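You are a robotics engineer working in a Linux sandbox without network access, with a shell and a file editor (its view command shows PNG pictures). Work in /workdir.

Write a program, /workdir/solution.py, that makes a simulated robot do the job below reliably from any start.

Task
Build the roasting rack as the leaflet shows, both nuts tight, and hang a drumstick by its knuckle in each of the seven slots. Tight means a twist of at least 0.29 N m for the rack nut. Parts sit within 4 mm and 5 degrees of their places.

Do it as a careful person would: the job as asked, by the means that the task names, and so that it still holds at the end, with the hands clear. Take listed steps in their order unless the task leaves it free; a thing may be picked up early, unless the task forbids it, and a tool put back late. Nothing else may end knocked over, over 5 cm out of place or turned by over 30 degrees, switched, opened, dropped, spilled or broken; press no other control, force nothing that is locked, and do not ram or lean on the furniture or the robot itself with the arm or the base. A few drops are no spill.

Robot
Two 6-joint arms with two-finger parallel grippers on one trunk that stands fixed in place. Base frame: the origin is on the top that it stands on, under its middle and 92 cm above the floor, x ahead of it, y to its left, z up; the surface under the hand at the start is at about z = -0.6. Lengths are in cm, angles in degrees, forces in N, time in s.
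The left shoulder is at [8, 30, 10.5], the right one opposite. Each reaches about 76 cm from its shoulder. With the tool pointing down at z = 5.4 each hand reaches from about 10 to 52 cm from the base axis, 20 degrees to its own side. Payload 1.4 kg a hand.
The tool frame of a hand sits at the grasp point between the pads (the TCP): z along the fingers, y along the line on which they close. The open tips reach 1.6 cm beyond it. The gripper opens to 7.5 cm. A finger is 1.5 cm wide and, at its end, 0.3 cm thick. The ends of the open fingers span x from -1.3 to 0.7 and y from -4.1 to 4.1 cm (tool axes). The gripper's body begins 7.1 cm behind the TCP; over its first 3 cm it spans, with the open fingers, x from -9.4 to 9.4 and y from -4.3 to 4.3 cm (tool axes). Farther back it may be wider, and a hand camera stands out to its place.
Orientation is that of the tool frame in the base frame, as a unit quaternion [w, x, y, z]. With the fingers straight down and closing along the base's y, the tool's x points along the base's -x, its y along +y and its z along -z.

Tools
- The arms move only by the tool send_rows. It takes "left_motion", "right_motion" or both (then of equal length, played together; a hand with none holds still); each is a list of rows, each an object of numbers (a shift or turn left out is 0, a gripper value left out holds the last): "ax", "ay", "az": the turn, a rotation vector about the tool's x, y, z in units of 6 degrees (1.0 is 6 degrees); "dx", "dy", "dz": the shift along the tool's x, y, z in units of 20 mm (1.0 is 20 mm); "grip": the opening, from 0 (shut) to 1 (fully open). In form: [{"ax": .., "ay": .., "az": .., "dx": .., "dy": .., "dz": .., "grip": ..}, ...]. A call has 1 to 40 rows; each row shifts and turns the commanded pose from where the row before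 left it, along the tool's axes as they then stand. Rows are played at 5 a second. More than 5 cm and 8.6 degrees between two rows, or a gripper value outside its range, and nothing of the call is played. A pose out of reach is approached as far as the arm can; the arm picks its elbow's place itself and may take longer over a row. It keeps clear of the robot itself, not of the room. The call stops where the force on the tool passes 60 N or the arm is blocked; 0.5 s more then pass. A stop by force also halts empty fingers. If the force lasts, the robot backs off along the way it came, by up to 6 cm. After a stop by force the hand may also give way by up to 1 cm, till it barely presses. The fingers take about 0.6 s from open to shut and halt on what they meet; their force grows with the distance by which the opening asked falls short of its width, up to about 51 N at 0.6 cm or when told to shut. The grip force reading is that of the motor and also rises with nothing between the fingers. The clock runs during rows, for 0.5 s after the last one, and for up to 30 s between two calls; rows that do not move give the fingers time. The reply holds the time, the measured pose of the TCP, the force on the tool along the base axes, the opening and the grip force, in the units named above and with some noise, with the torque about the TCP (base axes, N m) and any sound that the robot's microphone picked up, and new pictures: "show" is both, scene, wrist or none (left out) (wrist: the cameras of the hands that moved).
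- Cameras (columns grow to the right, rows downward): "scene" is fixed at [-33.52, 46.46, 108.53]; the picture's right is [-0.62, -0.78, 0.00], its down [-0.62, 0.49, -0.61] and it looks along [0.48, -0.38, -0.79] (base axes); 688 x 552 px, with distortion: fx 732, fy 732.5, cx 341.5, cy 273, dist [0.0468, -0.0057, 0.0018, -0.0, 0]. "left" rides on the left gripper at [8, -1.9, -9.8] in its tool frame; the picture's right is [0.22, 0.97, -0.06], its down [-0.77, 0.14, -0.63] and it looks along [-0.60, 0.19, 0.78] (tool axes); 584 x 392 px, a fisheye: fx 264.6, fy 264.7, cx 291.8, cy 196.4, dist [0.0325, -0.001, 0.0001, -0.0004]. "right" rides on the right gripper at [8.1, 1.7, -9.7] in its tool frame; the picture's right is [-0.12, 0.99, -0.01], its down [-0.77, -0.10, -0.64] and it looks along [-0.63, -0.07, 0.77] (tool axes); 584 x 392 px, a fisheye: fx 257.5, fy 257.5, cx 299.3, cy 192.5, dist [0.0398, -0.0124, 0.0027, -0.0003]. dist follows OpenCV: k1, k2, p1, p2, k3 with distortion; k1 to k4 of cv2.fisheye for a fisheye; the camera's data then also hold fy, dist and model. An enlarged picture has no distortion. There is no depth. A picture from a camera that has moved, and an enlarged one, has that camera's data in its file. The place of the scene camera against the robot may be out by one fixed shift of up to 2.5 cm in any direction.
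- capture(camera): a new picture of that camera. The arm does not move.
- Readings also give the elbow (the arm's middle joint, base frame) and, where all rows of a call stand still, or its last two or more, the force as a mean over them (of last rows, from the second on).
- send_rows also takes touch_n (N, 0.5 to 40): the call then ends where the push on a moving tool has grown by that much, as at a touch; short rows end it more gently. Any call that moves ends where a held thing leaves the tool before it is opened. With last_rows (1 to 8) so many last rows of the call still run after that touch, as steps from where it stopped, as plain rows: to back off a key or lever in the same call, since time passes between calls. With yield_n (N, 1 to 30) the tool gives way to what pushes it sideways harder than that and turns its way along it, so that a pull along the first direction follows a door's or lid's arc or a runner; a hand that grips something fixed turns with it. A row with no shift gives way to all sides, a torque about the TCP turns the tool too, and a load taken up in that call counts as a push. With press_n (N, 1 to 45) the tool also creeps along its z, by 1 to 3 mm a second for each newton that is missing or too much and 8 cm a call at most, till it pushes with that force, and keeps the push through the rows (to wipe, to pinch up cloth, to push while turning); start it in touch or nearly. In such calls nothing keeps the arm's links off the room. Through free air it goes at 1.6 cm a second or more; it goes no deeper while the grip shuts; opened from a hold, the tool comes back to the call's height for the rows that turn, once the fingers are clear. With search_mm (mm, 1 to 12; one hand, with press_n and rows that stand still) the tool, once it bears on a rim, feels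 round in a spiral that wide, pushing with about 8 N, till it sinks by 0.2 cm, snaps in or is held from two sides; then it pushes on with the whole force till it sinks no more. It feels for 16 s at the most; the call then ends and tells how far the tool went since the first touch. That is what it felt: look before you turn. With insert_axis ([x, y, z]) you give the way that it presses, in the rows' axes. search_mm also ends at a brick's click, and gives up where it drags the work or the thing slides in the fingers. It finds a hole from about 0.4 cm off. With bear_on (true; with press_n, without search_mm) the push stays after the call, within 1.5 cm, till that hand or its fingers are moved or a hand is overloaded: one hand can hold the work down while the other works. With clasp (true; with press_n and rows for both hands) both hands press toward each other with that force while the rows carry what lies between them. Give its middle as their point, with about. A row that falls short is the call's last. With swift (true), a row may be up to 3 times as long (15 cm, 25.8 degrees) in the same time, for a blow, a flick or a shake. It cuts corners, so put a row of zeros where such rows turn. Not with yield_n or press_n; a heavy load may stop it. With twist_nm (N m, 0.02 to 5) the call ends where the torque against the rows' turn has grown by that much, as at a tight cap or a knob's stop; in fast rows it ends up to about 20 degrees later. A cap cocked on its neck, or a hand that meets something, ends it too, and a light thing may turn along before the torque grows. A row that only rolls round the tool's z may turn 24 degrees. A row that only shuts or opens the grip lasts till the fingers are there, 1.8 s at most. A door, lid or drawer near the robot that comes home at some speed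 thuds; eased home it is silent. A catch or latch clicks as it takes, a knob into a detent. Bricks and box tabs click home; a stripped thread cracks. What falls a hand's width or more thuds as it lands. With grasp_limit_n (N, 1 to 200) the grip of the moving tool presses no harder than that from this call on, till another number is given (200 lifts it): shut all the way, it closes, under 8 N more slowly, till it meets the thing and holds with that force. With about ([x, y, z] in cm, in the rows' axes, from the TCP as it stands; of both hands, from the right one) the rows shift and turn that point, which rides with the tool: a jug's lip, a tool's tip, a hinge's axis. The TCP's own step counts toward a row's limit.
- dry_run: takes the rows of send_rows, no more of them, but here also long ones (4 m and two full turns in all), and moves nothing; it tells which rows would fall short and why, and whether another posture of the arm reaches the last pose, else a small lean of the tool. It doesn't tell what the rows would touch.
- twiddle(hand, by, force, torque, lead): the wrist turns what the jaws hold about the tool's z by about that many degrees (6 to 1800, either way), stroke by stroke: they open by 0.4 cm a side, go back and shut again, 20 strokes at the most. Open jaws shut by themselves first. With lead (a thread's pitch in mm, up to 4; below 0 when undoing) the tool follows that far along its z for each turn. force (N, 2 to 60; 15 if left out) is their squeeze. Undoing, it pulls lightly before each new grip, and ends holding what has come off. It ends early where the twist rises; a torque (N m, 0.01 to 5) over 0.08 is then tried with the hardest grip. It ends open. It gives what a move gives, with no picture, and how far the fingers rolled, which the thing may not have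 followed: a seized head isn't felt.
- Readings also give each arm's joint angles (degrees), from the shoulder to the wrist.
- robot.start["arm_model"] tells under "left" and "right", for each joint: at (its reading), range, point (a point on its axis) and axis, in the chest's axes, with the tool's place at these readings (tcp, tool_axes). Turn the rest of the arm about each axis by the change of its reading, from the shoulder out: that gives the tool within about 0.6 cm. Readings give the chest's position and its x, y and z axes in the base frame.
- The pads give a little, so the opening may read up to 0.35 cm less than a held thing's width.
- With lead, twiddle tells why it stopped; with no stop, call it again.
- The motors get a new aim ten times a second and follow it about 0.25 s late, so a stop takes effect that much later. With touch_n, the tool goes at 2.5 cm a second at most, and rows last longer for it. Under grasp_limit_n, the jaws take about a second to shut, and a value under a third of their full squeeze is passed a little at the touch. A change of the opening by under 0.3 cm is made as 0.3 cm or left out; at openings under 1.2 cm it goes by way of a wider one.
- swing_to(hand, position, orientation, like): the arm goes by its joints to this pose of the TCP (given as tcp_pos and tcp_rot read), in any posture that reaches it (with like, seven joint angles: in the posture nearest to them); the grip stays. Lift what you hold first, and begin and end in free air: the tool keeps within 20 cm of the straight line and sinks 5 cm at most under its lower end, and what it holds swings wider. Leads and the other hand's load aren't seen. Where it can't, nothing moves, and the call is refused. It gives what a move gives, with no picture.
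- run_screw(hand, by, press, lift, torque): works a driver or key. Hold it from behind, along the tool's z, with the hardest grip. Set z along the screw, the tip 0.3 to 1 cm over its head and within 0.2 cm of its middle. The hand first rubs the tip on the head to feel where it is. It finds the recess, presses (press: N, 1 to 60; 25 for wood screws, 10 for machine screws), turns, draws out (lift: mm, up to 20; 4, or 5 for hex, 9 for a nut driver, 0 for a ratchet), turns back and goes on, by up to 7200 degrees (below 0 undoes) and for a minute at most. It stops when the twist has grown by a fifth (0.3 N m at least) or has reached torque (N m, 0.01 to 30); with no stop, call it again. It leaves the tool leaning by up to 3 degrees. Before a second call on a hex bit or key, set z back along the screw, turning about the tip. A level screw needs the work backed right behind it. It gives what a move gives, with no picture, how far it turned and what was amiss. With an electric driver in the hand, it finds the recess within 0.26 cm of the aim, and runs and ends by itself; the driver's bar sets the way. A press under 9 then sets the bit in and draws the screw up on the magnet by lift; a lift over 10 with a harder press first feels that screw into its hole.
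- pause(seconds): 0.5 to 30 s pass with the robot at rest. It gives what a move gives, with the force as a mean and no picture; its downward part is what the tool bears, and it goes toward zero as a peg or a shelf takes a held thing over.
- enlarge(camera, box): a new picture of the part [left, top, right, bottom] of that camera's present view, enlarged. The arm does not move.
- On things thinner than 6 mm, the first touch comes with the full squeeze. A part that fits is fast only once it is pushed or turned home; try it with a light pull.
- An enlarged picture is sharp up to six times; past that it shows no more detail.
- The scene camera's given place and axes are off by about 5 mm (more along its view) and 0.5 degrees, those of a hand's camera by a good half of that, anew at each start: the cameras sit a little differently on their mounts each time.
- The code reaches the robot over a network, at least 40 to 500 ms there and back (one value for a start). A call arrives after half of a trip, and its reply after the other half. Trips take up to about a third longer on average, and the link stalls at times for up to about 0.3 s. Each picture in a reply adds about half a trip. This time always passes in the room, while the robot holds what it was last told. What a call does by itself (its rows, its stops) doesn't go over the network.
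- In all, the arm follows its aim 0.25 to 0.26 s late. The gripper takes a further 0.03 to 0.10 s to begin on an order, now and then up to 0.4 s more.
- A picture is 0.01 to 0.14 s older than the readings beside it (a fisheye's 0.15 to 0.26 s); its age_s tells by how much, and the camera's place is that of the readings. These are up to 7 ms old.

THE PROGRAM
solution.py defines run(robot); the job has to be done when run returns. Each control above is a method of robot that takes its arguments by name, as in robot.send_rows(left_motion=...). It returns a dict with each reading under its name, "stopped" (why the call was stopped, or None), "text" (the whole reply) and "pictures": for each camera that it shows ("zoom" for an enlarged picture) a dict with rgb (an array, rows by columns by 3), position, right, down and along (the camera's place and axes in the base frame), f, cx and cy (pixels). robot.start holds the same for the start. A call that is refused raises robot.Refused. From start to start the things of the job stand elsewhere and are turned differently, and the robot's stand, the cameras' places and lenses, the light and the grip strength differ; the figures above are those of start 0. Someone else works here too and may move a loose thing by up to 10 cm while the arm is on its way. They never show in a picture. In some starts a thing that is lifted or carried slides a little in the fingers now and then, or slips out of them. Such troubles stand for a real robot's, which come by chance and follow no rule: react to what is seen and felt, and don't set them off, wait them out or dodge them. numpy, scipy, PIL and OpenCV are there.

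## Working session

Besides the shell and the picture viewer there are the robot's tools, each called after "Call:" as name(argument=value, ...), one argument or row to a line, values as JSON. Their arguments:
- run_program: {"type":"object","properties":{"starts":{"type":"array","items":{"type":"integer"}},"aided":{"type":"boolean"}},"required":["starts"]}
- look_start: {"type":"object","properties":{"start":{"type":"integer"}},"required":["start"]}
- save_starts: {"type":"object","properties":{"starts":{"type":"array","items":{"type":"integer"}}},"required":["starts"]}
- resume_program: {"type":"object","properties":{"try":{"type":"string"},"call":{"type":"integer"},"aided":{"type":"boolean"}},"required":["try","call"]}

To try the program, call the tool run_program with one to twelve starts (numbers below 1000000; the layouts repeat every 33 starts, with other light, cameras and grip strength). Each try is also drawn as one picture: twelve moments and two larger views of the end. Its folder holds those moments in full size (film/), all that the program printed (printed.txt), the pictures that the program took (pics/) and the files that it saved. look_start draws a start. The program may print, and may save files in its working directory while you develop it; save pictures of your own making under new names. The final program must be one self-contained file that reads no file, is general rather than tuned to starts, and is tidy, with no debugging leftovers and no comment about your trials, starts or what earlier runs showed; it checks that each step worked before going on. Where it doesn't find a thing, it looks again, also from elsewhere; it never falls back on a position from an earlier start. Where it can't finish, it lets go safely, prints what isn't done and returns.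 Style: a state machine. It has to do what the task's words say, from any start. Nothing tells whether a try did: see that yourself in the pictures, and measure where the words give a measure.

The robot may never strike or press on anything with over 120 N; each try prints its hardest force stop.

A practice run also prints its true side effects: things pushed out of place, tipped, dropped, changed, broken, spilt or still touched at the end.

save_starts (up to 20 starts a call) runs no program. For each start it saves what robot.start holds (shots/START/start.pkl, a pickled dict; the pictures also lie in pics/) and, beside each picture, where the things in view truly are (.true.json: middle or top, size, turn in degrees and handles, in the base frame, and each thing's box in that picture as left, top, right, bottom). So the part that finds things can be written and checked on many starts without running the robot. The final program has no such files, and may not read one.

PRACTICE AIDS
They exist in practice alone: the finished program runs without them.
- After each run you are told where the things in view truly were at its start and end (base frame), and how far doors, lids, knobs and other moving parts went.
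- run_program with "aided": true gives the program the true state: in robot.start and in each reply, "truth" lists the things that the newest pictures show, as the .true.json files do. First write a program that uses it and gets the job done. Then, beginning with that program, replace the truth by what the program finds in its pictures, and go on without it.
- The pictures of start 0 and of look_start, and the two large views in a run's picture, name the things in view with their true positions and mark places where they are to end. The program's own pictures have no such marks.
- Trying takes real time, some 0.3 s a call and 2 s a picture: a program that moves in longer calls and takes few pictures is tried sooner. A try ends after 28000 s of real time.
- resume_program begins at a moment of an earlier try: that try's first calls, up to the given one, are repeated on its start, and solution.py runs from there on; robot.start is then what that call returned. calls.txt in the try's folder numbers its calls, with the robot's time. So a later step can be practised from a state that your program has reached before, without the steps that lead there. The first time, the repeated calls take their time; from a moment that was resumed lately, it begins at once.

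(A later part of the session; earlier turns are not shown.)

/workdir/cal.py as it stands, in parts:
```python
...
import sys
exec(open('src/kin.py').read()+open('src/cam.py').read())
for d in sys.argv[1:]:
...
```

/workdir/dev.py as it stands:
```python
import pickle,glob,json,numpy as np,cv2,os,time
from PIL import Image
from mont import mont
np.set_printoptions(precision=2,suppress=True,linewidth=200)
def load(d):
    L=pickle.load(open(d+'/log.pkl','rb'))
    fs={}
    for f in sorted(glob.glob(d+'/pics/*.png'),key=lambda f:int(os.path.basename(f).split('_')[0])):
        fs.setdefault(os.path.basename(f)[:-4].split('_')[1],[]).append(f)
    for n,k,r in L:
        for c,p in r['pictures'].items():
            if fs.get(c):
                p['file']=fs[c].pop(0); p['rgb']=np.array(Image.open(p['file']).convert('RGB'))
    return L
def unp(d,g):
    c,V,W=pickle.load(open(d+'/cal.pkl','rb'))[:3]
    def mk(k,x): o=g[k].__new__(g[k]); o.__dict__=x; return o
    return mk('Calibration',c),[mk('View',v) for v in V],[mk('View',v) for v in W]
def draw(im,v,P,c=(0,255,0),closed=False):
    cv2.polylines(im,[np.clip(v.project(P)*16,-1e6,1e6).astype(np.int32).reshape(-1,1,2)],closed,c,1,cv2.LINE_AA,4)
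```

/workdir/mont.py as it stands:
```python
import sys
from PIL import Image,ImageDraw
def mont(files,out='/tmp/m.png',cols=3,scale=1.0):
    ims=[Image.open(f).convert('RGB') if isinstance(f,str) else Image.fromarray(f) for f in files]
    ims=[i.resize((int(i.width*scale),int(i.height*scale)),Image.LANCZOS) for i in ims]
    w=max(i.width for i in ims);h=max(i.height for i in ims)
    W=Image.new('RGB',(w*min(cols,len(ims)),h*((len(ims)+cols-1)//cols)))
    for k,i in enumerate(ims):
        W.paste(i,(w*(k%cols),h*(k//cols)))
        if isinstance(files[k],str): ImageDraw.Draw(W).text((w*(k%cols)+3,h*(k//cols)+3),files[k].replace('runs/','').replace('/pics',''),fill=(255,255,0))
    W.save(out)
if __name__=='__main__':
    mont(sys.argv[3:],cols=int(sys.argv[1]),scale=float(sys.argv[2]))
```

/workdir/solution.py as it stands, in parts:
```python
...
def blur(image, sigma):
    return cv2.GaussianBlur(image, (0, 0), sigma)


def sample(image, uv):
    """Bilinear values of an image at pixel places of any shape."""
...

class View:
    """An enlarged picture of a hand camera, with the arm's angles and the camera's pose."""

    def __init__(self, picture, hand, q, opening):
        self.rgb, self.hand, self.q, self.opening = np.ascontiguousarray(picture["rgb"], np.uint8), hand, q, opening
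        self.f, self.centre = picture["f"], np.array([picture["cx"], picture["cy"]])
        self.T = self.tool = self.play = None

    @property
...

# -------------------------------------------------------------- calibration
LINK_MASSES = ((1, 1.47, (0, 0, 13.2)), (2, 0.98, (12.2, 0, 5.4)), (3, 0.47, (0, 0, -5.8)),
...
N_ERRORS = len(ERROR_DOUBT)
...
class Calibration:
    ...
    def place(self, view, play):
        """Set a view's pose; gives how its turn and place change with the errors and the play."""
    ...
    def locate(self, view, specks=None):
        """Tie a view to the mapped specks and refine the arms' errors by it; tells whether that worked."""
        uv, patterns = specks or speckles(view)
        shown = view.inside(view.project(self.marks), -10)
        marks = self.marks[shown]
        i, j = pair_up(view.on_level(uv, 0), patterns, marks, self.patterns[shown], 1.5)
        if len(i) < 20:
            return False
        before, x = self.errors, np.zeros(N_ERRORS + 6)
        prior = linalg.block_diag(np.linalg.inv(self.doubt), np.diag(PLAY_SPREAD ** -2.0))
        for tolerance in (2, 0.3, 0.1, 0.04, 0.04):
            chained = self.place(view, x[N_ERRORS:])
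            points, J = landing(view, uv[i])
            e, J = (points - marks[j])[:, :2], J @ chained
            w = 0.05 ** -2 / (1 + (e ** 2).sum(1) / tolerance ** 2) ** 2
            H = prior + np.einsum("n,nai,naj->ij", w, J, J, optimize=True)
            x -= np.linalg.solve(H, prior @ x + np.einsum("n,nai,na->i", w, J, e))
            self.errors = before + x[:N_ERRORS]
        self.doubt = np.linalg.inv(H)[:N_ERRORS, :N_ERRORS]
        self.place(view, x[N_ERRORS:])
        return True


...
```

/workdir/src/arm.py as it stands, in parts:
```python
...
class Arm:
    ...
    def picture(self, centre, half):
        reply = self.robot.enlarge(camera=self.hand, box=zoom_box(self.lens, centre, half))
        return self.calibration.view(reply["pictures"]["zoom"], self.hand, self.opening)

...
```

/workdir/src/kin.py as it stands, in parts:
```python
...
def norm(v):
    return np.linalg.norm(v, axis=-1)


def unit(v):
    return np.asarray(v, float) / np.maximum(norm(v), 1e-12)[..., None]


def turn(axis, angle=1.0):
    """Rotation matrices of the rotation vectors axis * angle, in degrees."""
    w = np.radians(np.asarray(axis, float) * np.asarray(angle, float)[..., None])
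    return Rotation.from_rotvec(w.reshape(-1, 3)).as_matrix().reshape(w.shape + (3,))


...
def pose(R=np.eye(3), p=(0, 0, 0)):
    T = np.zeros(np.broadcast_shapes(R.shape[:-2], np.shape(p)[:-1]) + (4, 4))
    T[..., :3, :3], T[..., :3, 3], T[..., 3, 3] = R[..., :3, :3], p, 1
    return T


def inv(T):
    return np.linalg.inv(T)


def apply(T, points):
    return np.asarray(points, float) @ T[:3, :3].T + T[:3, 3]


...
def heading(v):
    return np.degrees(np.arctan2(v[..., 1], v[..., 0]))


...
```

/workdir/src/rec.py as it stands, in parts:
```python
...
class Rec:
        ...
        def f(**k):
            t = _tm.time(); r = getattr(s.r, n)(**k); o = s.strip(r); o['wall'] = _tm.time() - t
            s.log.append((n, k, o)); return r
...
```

```bash
cd /workdir
cat > src/fit.py <<'E'


# ------------------------------------------------------------------- shapes
# Nominal sizes; all parts share one scale, which is measured. Origins: the middle of the tray's, a post's and a
# nut's bottom, of the rail's top, and of the underside of a drumstick's knuckle. In the finished rack z is up.
TRAY_HALF, TRAY_RIM, SOCKET_X, SOCKET_TOP, SOCKET_FLOOR = np.array([14.6, 7.0]), 2.0, 12.1, 3.0, 0.3
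POST_WIDTH, POST_SHOULDER, POST_LENGTH = 1.2, 13.3, 15.0
RAIL_HALF, RAIL_THICKNESS, SLOT_PITCH, SLOT_HALF, SLOT_END = np.array([13.5, 3.0]), 0.3, 5.8, 0.8, 0.9
NUT_RADIUS, NUT_HEIGHT = 1.3, 1.8
KNUCKLE_RADIUS, NECK_RADIUS = 1.12, 0.62
DRUMSTICK_PROFILE = ((-10.6, 0), (-10.45, 0.55), (-9.95, 1.2), (-8.95, 1.8), (-7.65, 1.95), (-5.95, 1.78), (-4.15, 1.28),
                     (-2.75, 0.78), (-1.65, 0.58), (-0.95, 0.58), (0, 0.68), (0.02, 1.08), (0.35, 1.12), (0.8, 1.03),
                     (1.05, 0.7), (1.1, 0))
SLOTS = [(SLOT_PITCH * (k - 1.5), -1) for k in range(4)] + [(SLOT_PITCH * (k - 1), 1) for k in range(3)]


def edges(a, b, first, second, sharp, bright=0):
    """Rows of short edge pieces: both ends, the two faces' normals, whether it is a crease, which side is bright."""
    a, b, first, second = np.broadcast_arrays(a, b, first, second)
    rows = []
    for p, q, m, n in zip(a, b, first, second):
        cuts = np.linspace(p, q, 1 + math.ceil(norm(q - p) / 0.7))
        rows += [np.r_[u, v, m, n, sharp, bright] for u, v in zip(cuts, cuts[1:])]
    return np.reshape(rows, (-1, 14))


def ring(radius, sides, centre):
    return turn(Z, (np.arange(sides) + 0.5) * 360 / sides) @ X * radius + centre


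def rim(corners, bright=0):
    """Edges round a level face that lies to the left of the corners' way."""
    return edges(corners, np.roll(corners, -1, 0), Z, Z, 1, bright)


def lathe(profile, sides, creases=()):
    """Edges of a turned body, from heights and radii that run from its bottom to its top."""
    rings = [ring(r, sides, Z * z) for z, r in profile]
    faces = [unit(np.cross(np.roll(a + b, -1, 0) - a - b, b - a)) for a, b in zip(rings, rings[1:])]
    along = [edges(a, b, n, np.roll(n, 1, 0), sides == 4) for a, b, n in zip(rings, rings[1:], faces) if abs(n[0, 2]) < 0.95]
    around = [edges(rings[k], np.roll(rings[k], -1, 0), faces[k - 1], faces[k], k in creases) for k in range(1, len(faces))]
    return np.vstack(along + around)


def rail_corners():
    corners = []
    for side in (-1, 1):
        notches = [(x + dx * SLOT_HALF, y) for x, s in SLOTS if s == side
                   for dx, y in ((-1, RAIL_HALF[1]), (-1, SLOT_END), (1, SLOT_END), (1, RAIL_HALF[1]))]
        corners += [(-side * x, side * y, 0) for x, y in [RAIL_HALF * (-1, 1), *notches, RAIL_HALF]]
    return np.array(corners)


DIAGONAL = math.sqrt(0.5)
STUD_PROFILE = ((POST_SHOULDER + RAIL_THICKNESS, 0.29), (POST_LENGTH - 0.15, 0.29), (POST_LENGTH, 0.2), (POST_LENGTH, 0))
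OUTLINES = {
    "tray": np.vstack([rim(ring(width * DIAGONAL, 4, (x, 0, SOCKET_TOP))[::way], 1)
                       for x in (-SOCKET_X, SOCKET_X) for width, way in ((2.1, 1), (1.3, -1))]),
    "post": np.vstack([lathe([(z, r * POST_WIDTH * DIAGONAL) for z, r in ((0, 0), (0, 1), (POST_SHOULDER, 1), (POST_SHOULDER, 0))],
                             4, (1, 2)), lathe(STUD_PROFILE, 12, (2,))]),
    "rail": np.vstack([rim(rail_corners())] + [rim(ring(0.41, 10, X * x)[::-1]) for x in (-SOCKET_X, SOCKET_X)]),
    "nut": lathe(((0, 0), (0, 1.27), (NUT_HEIGHT - 0.2, 1.27), (NUT_HEIGHT, 1.16), (NUT_HEIGHT, 0)), 20, (3,)),
    "drumstick": lathe(DRUMSTICK_PROFILE, 24),
}


def visible_edges(outline, T, scale, view):
    """The pieces of an outline that a view can show: their ends in the part's frame, and their bright sides."""
    ends = outline[:, :6].reshape(-1, 2, 3) * scale
    sight = apply(inv(T), view.eye) - ends.mean(1)
    first, second = (sight * outline[:, 6:9]).sum(1) > 0, (sight * outline[:, 9:12]).sum(1) > 0
    keep = (first != second) | (first & (outline[:, 12] > 0))
    keep &= norm(np.cross(unit(sight), unit(ends[:, 1] - ends[:, 0]))) > 0.3
    keep &= view.shows(apply(T, ends)).all(1)
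    return ends[keep], outline[keep, 13]


def edge_strength(slopes, along, bright):
    """From 0 to 1: how clearly these colour slopes make an edge that runs in the given direction."""
    u, v = along[..., :1], along[..., 1:]
    across, lengthwise = slopes[..., :3] * v - slopes[..., 3:] * u, slopes[..., :3] * u + slopes[..., 3:] * v
    contrast = np.maximum(np.where(bright > 0, across[..., 0], norm(across)) - 1.5 * norm(lengthwise), 0)
    return contrast / (contrast + 0.06)


class Fit:
    """A part's pose, found by laying its outline on the edges in some views.

    The spread says how far it may lie from the guess: three shifts and three turns along the guess's own axes,
    about the given pivot. The support is the share of the outline that lies on an edge."""

    def __init__(self, outline, views, guess, scale, spread, pivot=(0, 0, 0), scale_spread=0.0):
        self.outline, self.views, self.guess, self.pivot = outline, views, guess, np.asarray(pivot, float)
        self.first_scale, self.spread = scale, np.maximum(np.r_[spread, scale_spread], 1e-5)
        self.T, self.scale, self.support, self.merit, self.pieces = guess, scale, 0.0, -1.0, 0
        for start in self.candidates():
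            self.refine(start)

    def placed(self, x):
        R = turn(x[..., 3:6])
        return self.guess @ pose(R, x[..., :3] + self.pivot - R @ self.pivot)

    def candidates(self):
        """The guess, and the best few of many poses around it."""
        x = np.random.default_rng(0).uniform(-2, 2, (1500, 7)) * self.spread * (1, 1, 1, 1, 1, 1, 0)
        poses, score = self.placed(x), np.zeros(len(x))
        reach = np.r_[self.spread[:3], np.radians(self.spread[3:6]) * norm(self.outline[:, :3] - self.pivot).mean()]
        coarse = float(np.clip(np.sort(reach)[-3:].mean() / 3, 0.04, 0.25))
        for view in self.views:
            ends, bright = visible_edges(self.outline, self.guess, self.scale, view)
            if len(ends):
                every = 1 + len(ends) // 80
                uv = view.project(np.einsum("mij,nkj->mnki", poses[:, :3, :3], ends[::every]) + poses[:, None, None, :3, 3])
                slopes = view.slopes(uv.mean(2), coarse * np.median(view.magnification(apply(self.guess, ends))))
                score += edge_strength(slopes, unit(uv[:, :, 1] - uv[:, :, 0]), bright[::every]).sum(1) * every
        chosen = [np.zeros(7)]
        for k in np.argsort(-score)[:60]:
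            if len(chosen) < 5 and min(norm((x[k] - c)[:6] / self.spread[:6] * reach) for c in chosen) > 2 * coarse:
                chosen.append(x[k])
        return chosen

    def matches(self, view, x, reach):
        """For each visible piece: how far off the nearest edge is, how clear it is, and how the piece moves with x."""
        T, scale = self.placed(x), self.first_scale * (1 + x[6])
        ends, bright = visible_edges(self.outline, T, scale, view)
        middle, uv = ends.mean(1), view.project(apply(T, ends))
        size, along = view.magnification(apply(T, middle)), unit(uv[:, 1] - uv[:, 0])
        if not len(ends):
            return np.zeros(0), np.zeros(0), np.zeros(0), np.zeros((0, 9))
        across, grain = along[:, ::-1] * (1, -1), 0.02 + 0.7 / size
        offsets = np.linspace(-1, 1, 21) * (reach + 2 * grain)[:, None]
        spots = uv[:, :1] + (uv[:, 1:] - uv[:, :1]) * np.linspace(0.15, 0.85, 4)[:, None]
        spots = spots[:, None] + (offsets * size[:, None])[..., None, None] * across[:, None, None]
        strength = edge_strength(view.slopes(spots, np.median(size) * (reach / 10 + 0.01)).mean(2), along[:, None], bright[:, None])
        peaks = strength[:, 1:-1] * (strength[:, 1:-1] >= np.maximum(strength[:, :-2], strength[:, 2:]))
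        n, k = np.arange(len(ends)), 1 + (peaks * np.exp(-np.linspace(-0.9, 0.9, 19) ** 2)).argmax(1)
        before, top, after = strength[n, k - 1], strength[n, k], strength[n, k + 1]
        between = np.clip(0.5 * (before - after) / np.minimum(before + after - 2 * top, -1e-9), -0.5, 0.5)
        nudges = np.diag([1e-3] * 3 + [1e-2] * 3 + [1e-4])
        moved = [view.project(apply(P, middle * (1 + d[6]))) for P, d in zip(self.placed(x + nudges), nudges)]
        J = ((moved - view.project(apply(T, middle))) * across).sum(-1).T / np.diag(nudges) / size[:, None]
        return offsets[n, k] + between * (offsets[:, 1] - offsets[:, 0]), peaks[n, k - 1], grain, np.c_[J, across]

    def refine(self, start):
        """Draw the outline onto the edges, each view being allowed a small shift; keep the result if it is the best."""
        spread = np.r_[self.spread, np.repeat([v.doubt if len(self.views) > 1 else 1e-4 for v in self.views], 2)]
        x = np.r_[start, np.zeros(2 * len(self.views))]
        for reach in (0.35, 0.25, 0.15, 0.08, 0.04, 0.02):
            H, g, agreement = np.diag(spread ** -2.0), -x / spread ** 2, []
            for k, view in enumerate(self.views):
                own = np.r_[:7, 7 + 2 * k, 8 + 2 * k]
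                off, clarity, grain, J = self.matches(view, x[:7], reach + norm(x[own[7:]]))
                off = off - J[:, 7:] @ x[own[7:]]
                agreement.append(clarity / (1 + (off / (1.5 * grain + reach / 2)) ** 2) ** 2)
                weighted = J.T * agreement[-1] / (1.5 * grain) ** 2
                H[np.ix_(own, own)] += weighted @ J
                g[own] += weighted @ off
            x += np.linalg.solve(H, g)
        agreement = np.concatenate(agreement)
        merit = (agreement.sum() - 0.1 * ((x / spread) ** 2).sum()) / (len(agreement) + 5)
        if merit > self.merit and len(agreement):
            self.T, self.scale, self.merit = self.placed(x[:7]), self.first_scale * (1 + x[6]), merit
            self.support, self.pieces = float((agreement > 0.2).mean()), len(agreement)
E
python3 - <<'E'
s=open('src/cam.py').read()
a=s.index('class View');b=s.index('# -------------------------------------------------------------- calibration')
s=s[:a]+'''FINGER_CORNERS = np.array([(0.8, 0, 1.8), (0.8, 0.35, 1.8), (-0.8, 0, 1.8), (-0.8, 0.35, 1.8), (-9, 0, -4.8), (-9, 3.5, -4.8),
                           (0.9, 0, -6.5), (0.9, 2.6, -6.0)])


class View:
    """An enlarged picture of a hand camera, with the arm's angles and the camera's pose."""

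    def __init__(self, picture, hand, q, opening):
        self.rgb, self.hand, self.q, self.opening = np.ascontiguousarray(picture["rgb"], np.uint8), hand, q, opening
        self.f, self.centre = picture["f"], np.array([picture["cx"], picture["cy"]])
        self.T = self.tool = self.play = None
        self.doubt, self.cache = 0.15, {}

    @property
    def eye(self):
        return self.T[:3, 3]

    def tones(self):
        return np.log(self.rgb.astype(np.float32) + 12)

    def colours(self):
        """Brightness, red against green, and yellow against blue."""
        return self.tones() @ np.array([[0.2, 1.2, 0.4], [0.25, -1.2, 0.4], [0.15, 0, -0.8]], np.float32)

    def slopes(self, uv, sigma):
        """The colours' slopes to the right and downward at pixel places, over about sigma pixels."""
        level = int(np.clip(round(math.log2(max(sigma, 1) / 1.2)), 0, 4))
        if level not in self.cache:
            image = blur(self.colours(), 1.2 * 2 ** level)[::2 ** level, ::2 ** level]
            self.cache[level] = [cv2.Sobel(image, cv2.CV_32F, *d, scale=0.45) for d in ((1, 0), (0, 1))]
        return np.concatenate([sample(s, uv / 2 ** level) for s in self.cache[level]], -1)

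    def project(self, points):
        c = (points - self.eye) @ self.T[:3, :3]
        return c[..., :2] / np.maximum(c[..., 2:], 1e-2) * self.f + self.centre

    def magnification(self, points):
        return self.f / np.maximum((points - self.eye) @ self.T[:3, 2], 1.0)

    def inside(self, uv, border=2):
        return ((uv > border) & (uv < np.array(self.rgb.shape[1::-1]) - 1 - border)).all(-1)

    def shows(self, points):
        """Whether points fall in the picture and clear of the hand's own fingers."""
        if "free" not in self.cache:
            self.cache["free"] = np.ones(self.rgb.shape[:2], np.uint8)
            for side in (-1, 1):
                corners = self.project(apply(self.tool, (FINGER_CORNERS + Y * self.opening / 2) * (1, side, 1)))
                cv2.fillConvexPoly(self.cache["free"], cv2.convexHull(corners.astype(np.int32)), 0)
        uv = self.project(points)
        return self.inside(uv) & (sample(self.cache["free"], uv) > 0)

    def rays(self, uv):
        t = (np.asarray(uv, float) - self.centre) / self.f
        return np.concatenate([t, np.ones_like(t[..., :1])], -1) @ self.T[:3, :3].T

    def on_level(self, uv, z):
        r = self.rays(uv)
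        return self.eye + r * (z - self.eye[2]) / r[..., 2:]


'''+s[b:]
s=s.replace('''        self.place(view, x[N_ERRORS:])
        return True''','''        self.place(view, x[N_ERRORS:])
        view.doubt = 0.03
        return True''')
open('src/cam.py','w').write(s)
s=open('dev.py').read()
s=s.replace("o.__dict__=x; return o","o.__dict__=dict(dict(doubt=.03,cache={}),**x); return o")
s+='''
def overlay(g,v,kind,T,s,im=None,c=(0,255,0)):
    im=v.rgb.copy() if im is None else im
    for e in g['visible_edges'](g['OUTLINES'][kind] if isinstance(kind,str) else kind,T,s,v)[0]: draw(im,v,g['apply'](T,np.array([e[0]*.75+e[1]*.25,e[0]*.25+e[1]*.75])),c)
    return im
def src(*n): return ''.join(open('src/%s.py'%x).read() for x in n)
'''
open('dev.py','w').write(s)
E
cat > v.py <<'E'
from dev import *
exec(src('kin','cam','fit'))
cal,V,W=unp('runs/008_start0',globals()); ims=[]
for kind,idx,T,sp,pv in (('tray',[3,4,5,6],pose(turn(Z,-86),(19.9,3.8,0)),(.3,.3,.2,0,0,1),0),('post',[7,8,9,10,11],pose(turn(Z,109),(40.1,-5.6,.75)),(.3,.3,.2,.3,.3,3),14),('nut',[12,13,14],pose(p=(36.4,.5,.75)),(.3,.3,.2,0,0,0),0),('rail',[14,15,9,10],pose(turn(Z,98),(44,5.9,2.1)),(.3,.3,.2,.3,.3,1),0),('drumstick',[0,1,2],pose(turn(Z,62)@turn(Y,-92),(18.7,-21.8,2.4))@pose(p=(0,0,4.6)),(.3,.3,.3,3,3,0),-5)):
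    t=time.time(); f=Fit(OUTLINES[kind],[W[i] for i in idx],T,.97,sp,Z*pv,.02); print(kind,f.T[:3,3],f.T[:3,2],heading(f.T[:3,0]),'s %.3f sup %.2f merit %.2f'%(f.scale,f.support,f.merit),f.pieces,'t %.2f'%(time.time()-t))
    ims+=[overlay(globals(),W[i],kind,f.T,f.scale) for i in idx if i not in(3,6,7,15) and (kind,i) not in (('nut',14),('rail',9),('post',10))]
mont(ims,cols=4,scale=.75)
E
python3 v.py
```

```text
tray [20.02  3.8  -0.02] [ 0. -0.  1.] -85.99828060991035 s 0.975 sup 1.00 merit 0.85 115 t 0.31
post [40.08 -5.89  0.85] [-0. -0.  1.] 107.15644964060863 s 0.971 sup 0.86 merit 0.49 181 t 0.49
nut [36.42  0.12  0.74] [0. 0. 1.] -1.913536102314039e-12 s 0.975 sup 0.83 merit 0.50 122 t 0.28
rail [44.05  5.49  2.25] [-0.  0.  1.] 97.70447634179362 s 0.972 sup 0.91 merit 0.67 327 t 0.40
drumstick [ 16.44 -26.08   2.06] [-0.47 -0.88 -0.09] -118.08579518532449 s 0.984 sup 0.77 merit 0.44 235 t 0.38
```

View /tmp/m.png

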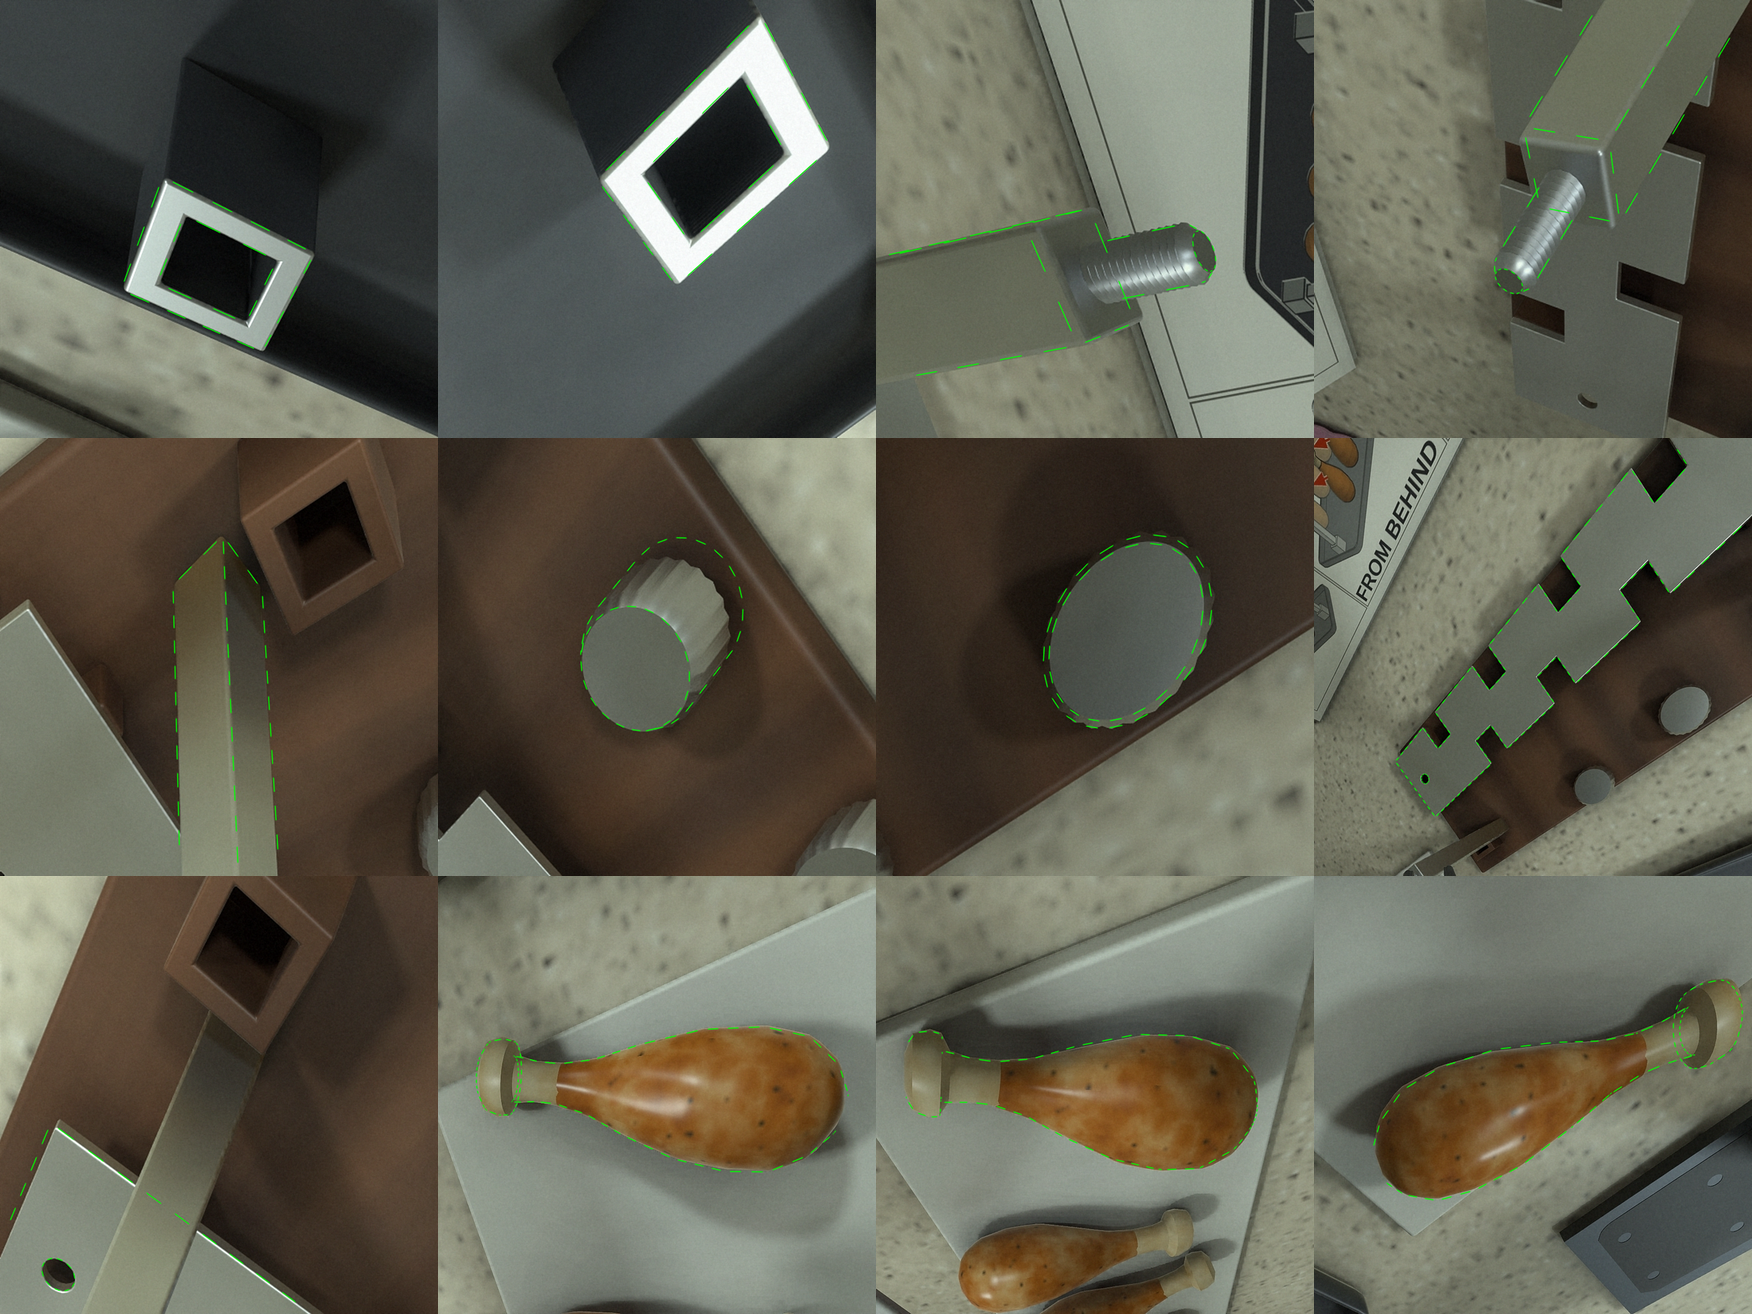

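```bash
cd /workdir && cat > v.py <<'E'
from dev import *
exec(src('kin','cam','fit'))
cal,V,W=unp('runs/008_start0',globals()); s=.972; ims=[]
def score(o,vs,T):
    t=0
    for v in vs:
        e,b=visible_edges(o,T,s,v); uv=v.project(apply(T,e)); l=norm(uv[:,1]-uv[:,0])
        sp=uv[:,:1]+(uv[:,1:]-uv[:,:1])*np.linspace(.1,.9,5)[:,None]; t+=(edge_strength(v.slopes(sp,2.4)*.3,unit(uv[:,1]-uv[:,0])[:,None],b[:,None]).mean(1)*l).sum()/l.sum()
    return t
def tune(make,p,vs,T,sp,pv):
    p=np.array(p,float)
    for it in range(3):
        T=Fit(make(p),vs,T,s,sp,Z*pv).T
        for k in range(len(p)):
            ds=np.array([0,-.09,-.03,.03,.09])/(1+it*.5); p[k]+=ds[np.argmax([score(make(p+d*np.eye(len(p))[k]),vs,T)-.01*abs(d) for d in ds])]
    print(p,T[:3,3],T[:3,2],score(make(p),vs,T)); ims.extend(overlay(globals(),v,make(p),T,s) for v in vs[:2])
tune(lambda p:np.vstack([lathe([(z,r*p[0]*DIAGONAL) for z,r in((0,0),(0,1),(p[1],1),(p[1],0))],4,(1,2)),lathe(((13.8,p[2]),(p[3],p[2]),(p[5],p[4]),(p[5],0)),12,(2,))]),(1.15,13.5,.31,14.85,.2,15),[W[i] for i in(8,9,7,11)],pose(turn(Z,107),(40.08,-5.9,.8)),(.1,.1,.1,.1,.1,2),14)
tune(lambda p:lathe(((p[0],0),(p[0],p[1]),(p[2],p[1]),(1.8,p[3]),(1.8,0)),20,(3,)),(.4,1.28,1.65,1.16),W[12:14],pose(p=(36.42,.12,.78)),(.1,.1,.1,0,0,0),0)
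P0=np.array([(-10.2,.55),(-9.7,1.2),(-8.75,1.8),(-7.5,1.97),(-5.8,1.78),(-4,1.28),(-2.6,.78),(-1.5,.58),(-.8,.58),(0,.68),(.02,1.08),(.4,1.14),(.95,1.05),(1.2,.7)])
tune(lambda p:lathe([(p[0]-.12,0),*p.reshape(-1,2),(p[-2]+.05,0)],24),P0.ravel(),W[:3],pose(turn(Z,62)@turn(Y,-95),(16.5,-26,2.06)),(.1,.1,.1,1,1,0),-5)
mont(ims,cols=3,scale=.8)
E
python3 v.py
```

```text
[ 1.17 13.5   0.18 14.83  0.2  15.  ] [40.07 -5.91  0.83] [-0. -0.  1.] 1.582851562459937
[0.43 1.19 1.6  1.16] [36.43  0.12  0.74] [ 0. -0.  1.] 0.9234578287631909
[-10.29   0.55  -9.81   1.31  -8.88   1.8   -7.5    1.94  -5.95   1.78  -4.11   1.28  -2.51   0.78  -1.35   0.61  -0.66   0.59  -0.11   0.74   0.17   1.01   0.31   1.14   1.04   1.05   1.09   0.67] [ 16.52 -25.91   2.07] [-0.47 -0.88 -0.1 ] 1.7947321907252611
```

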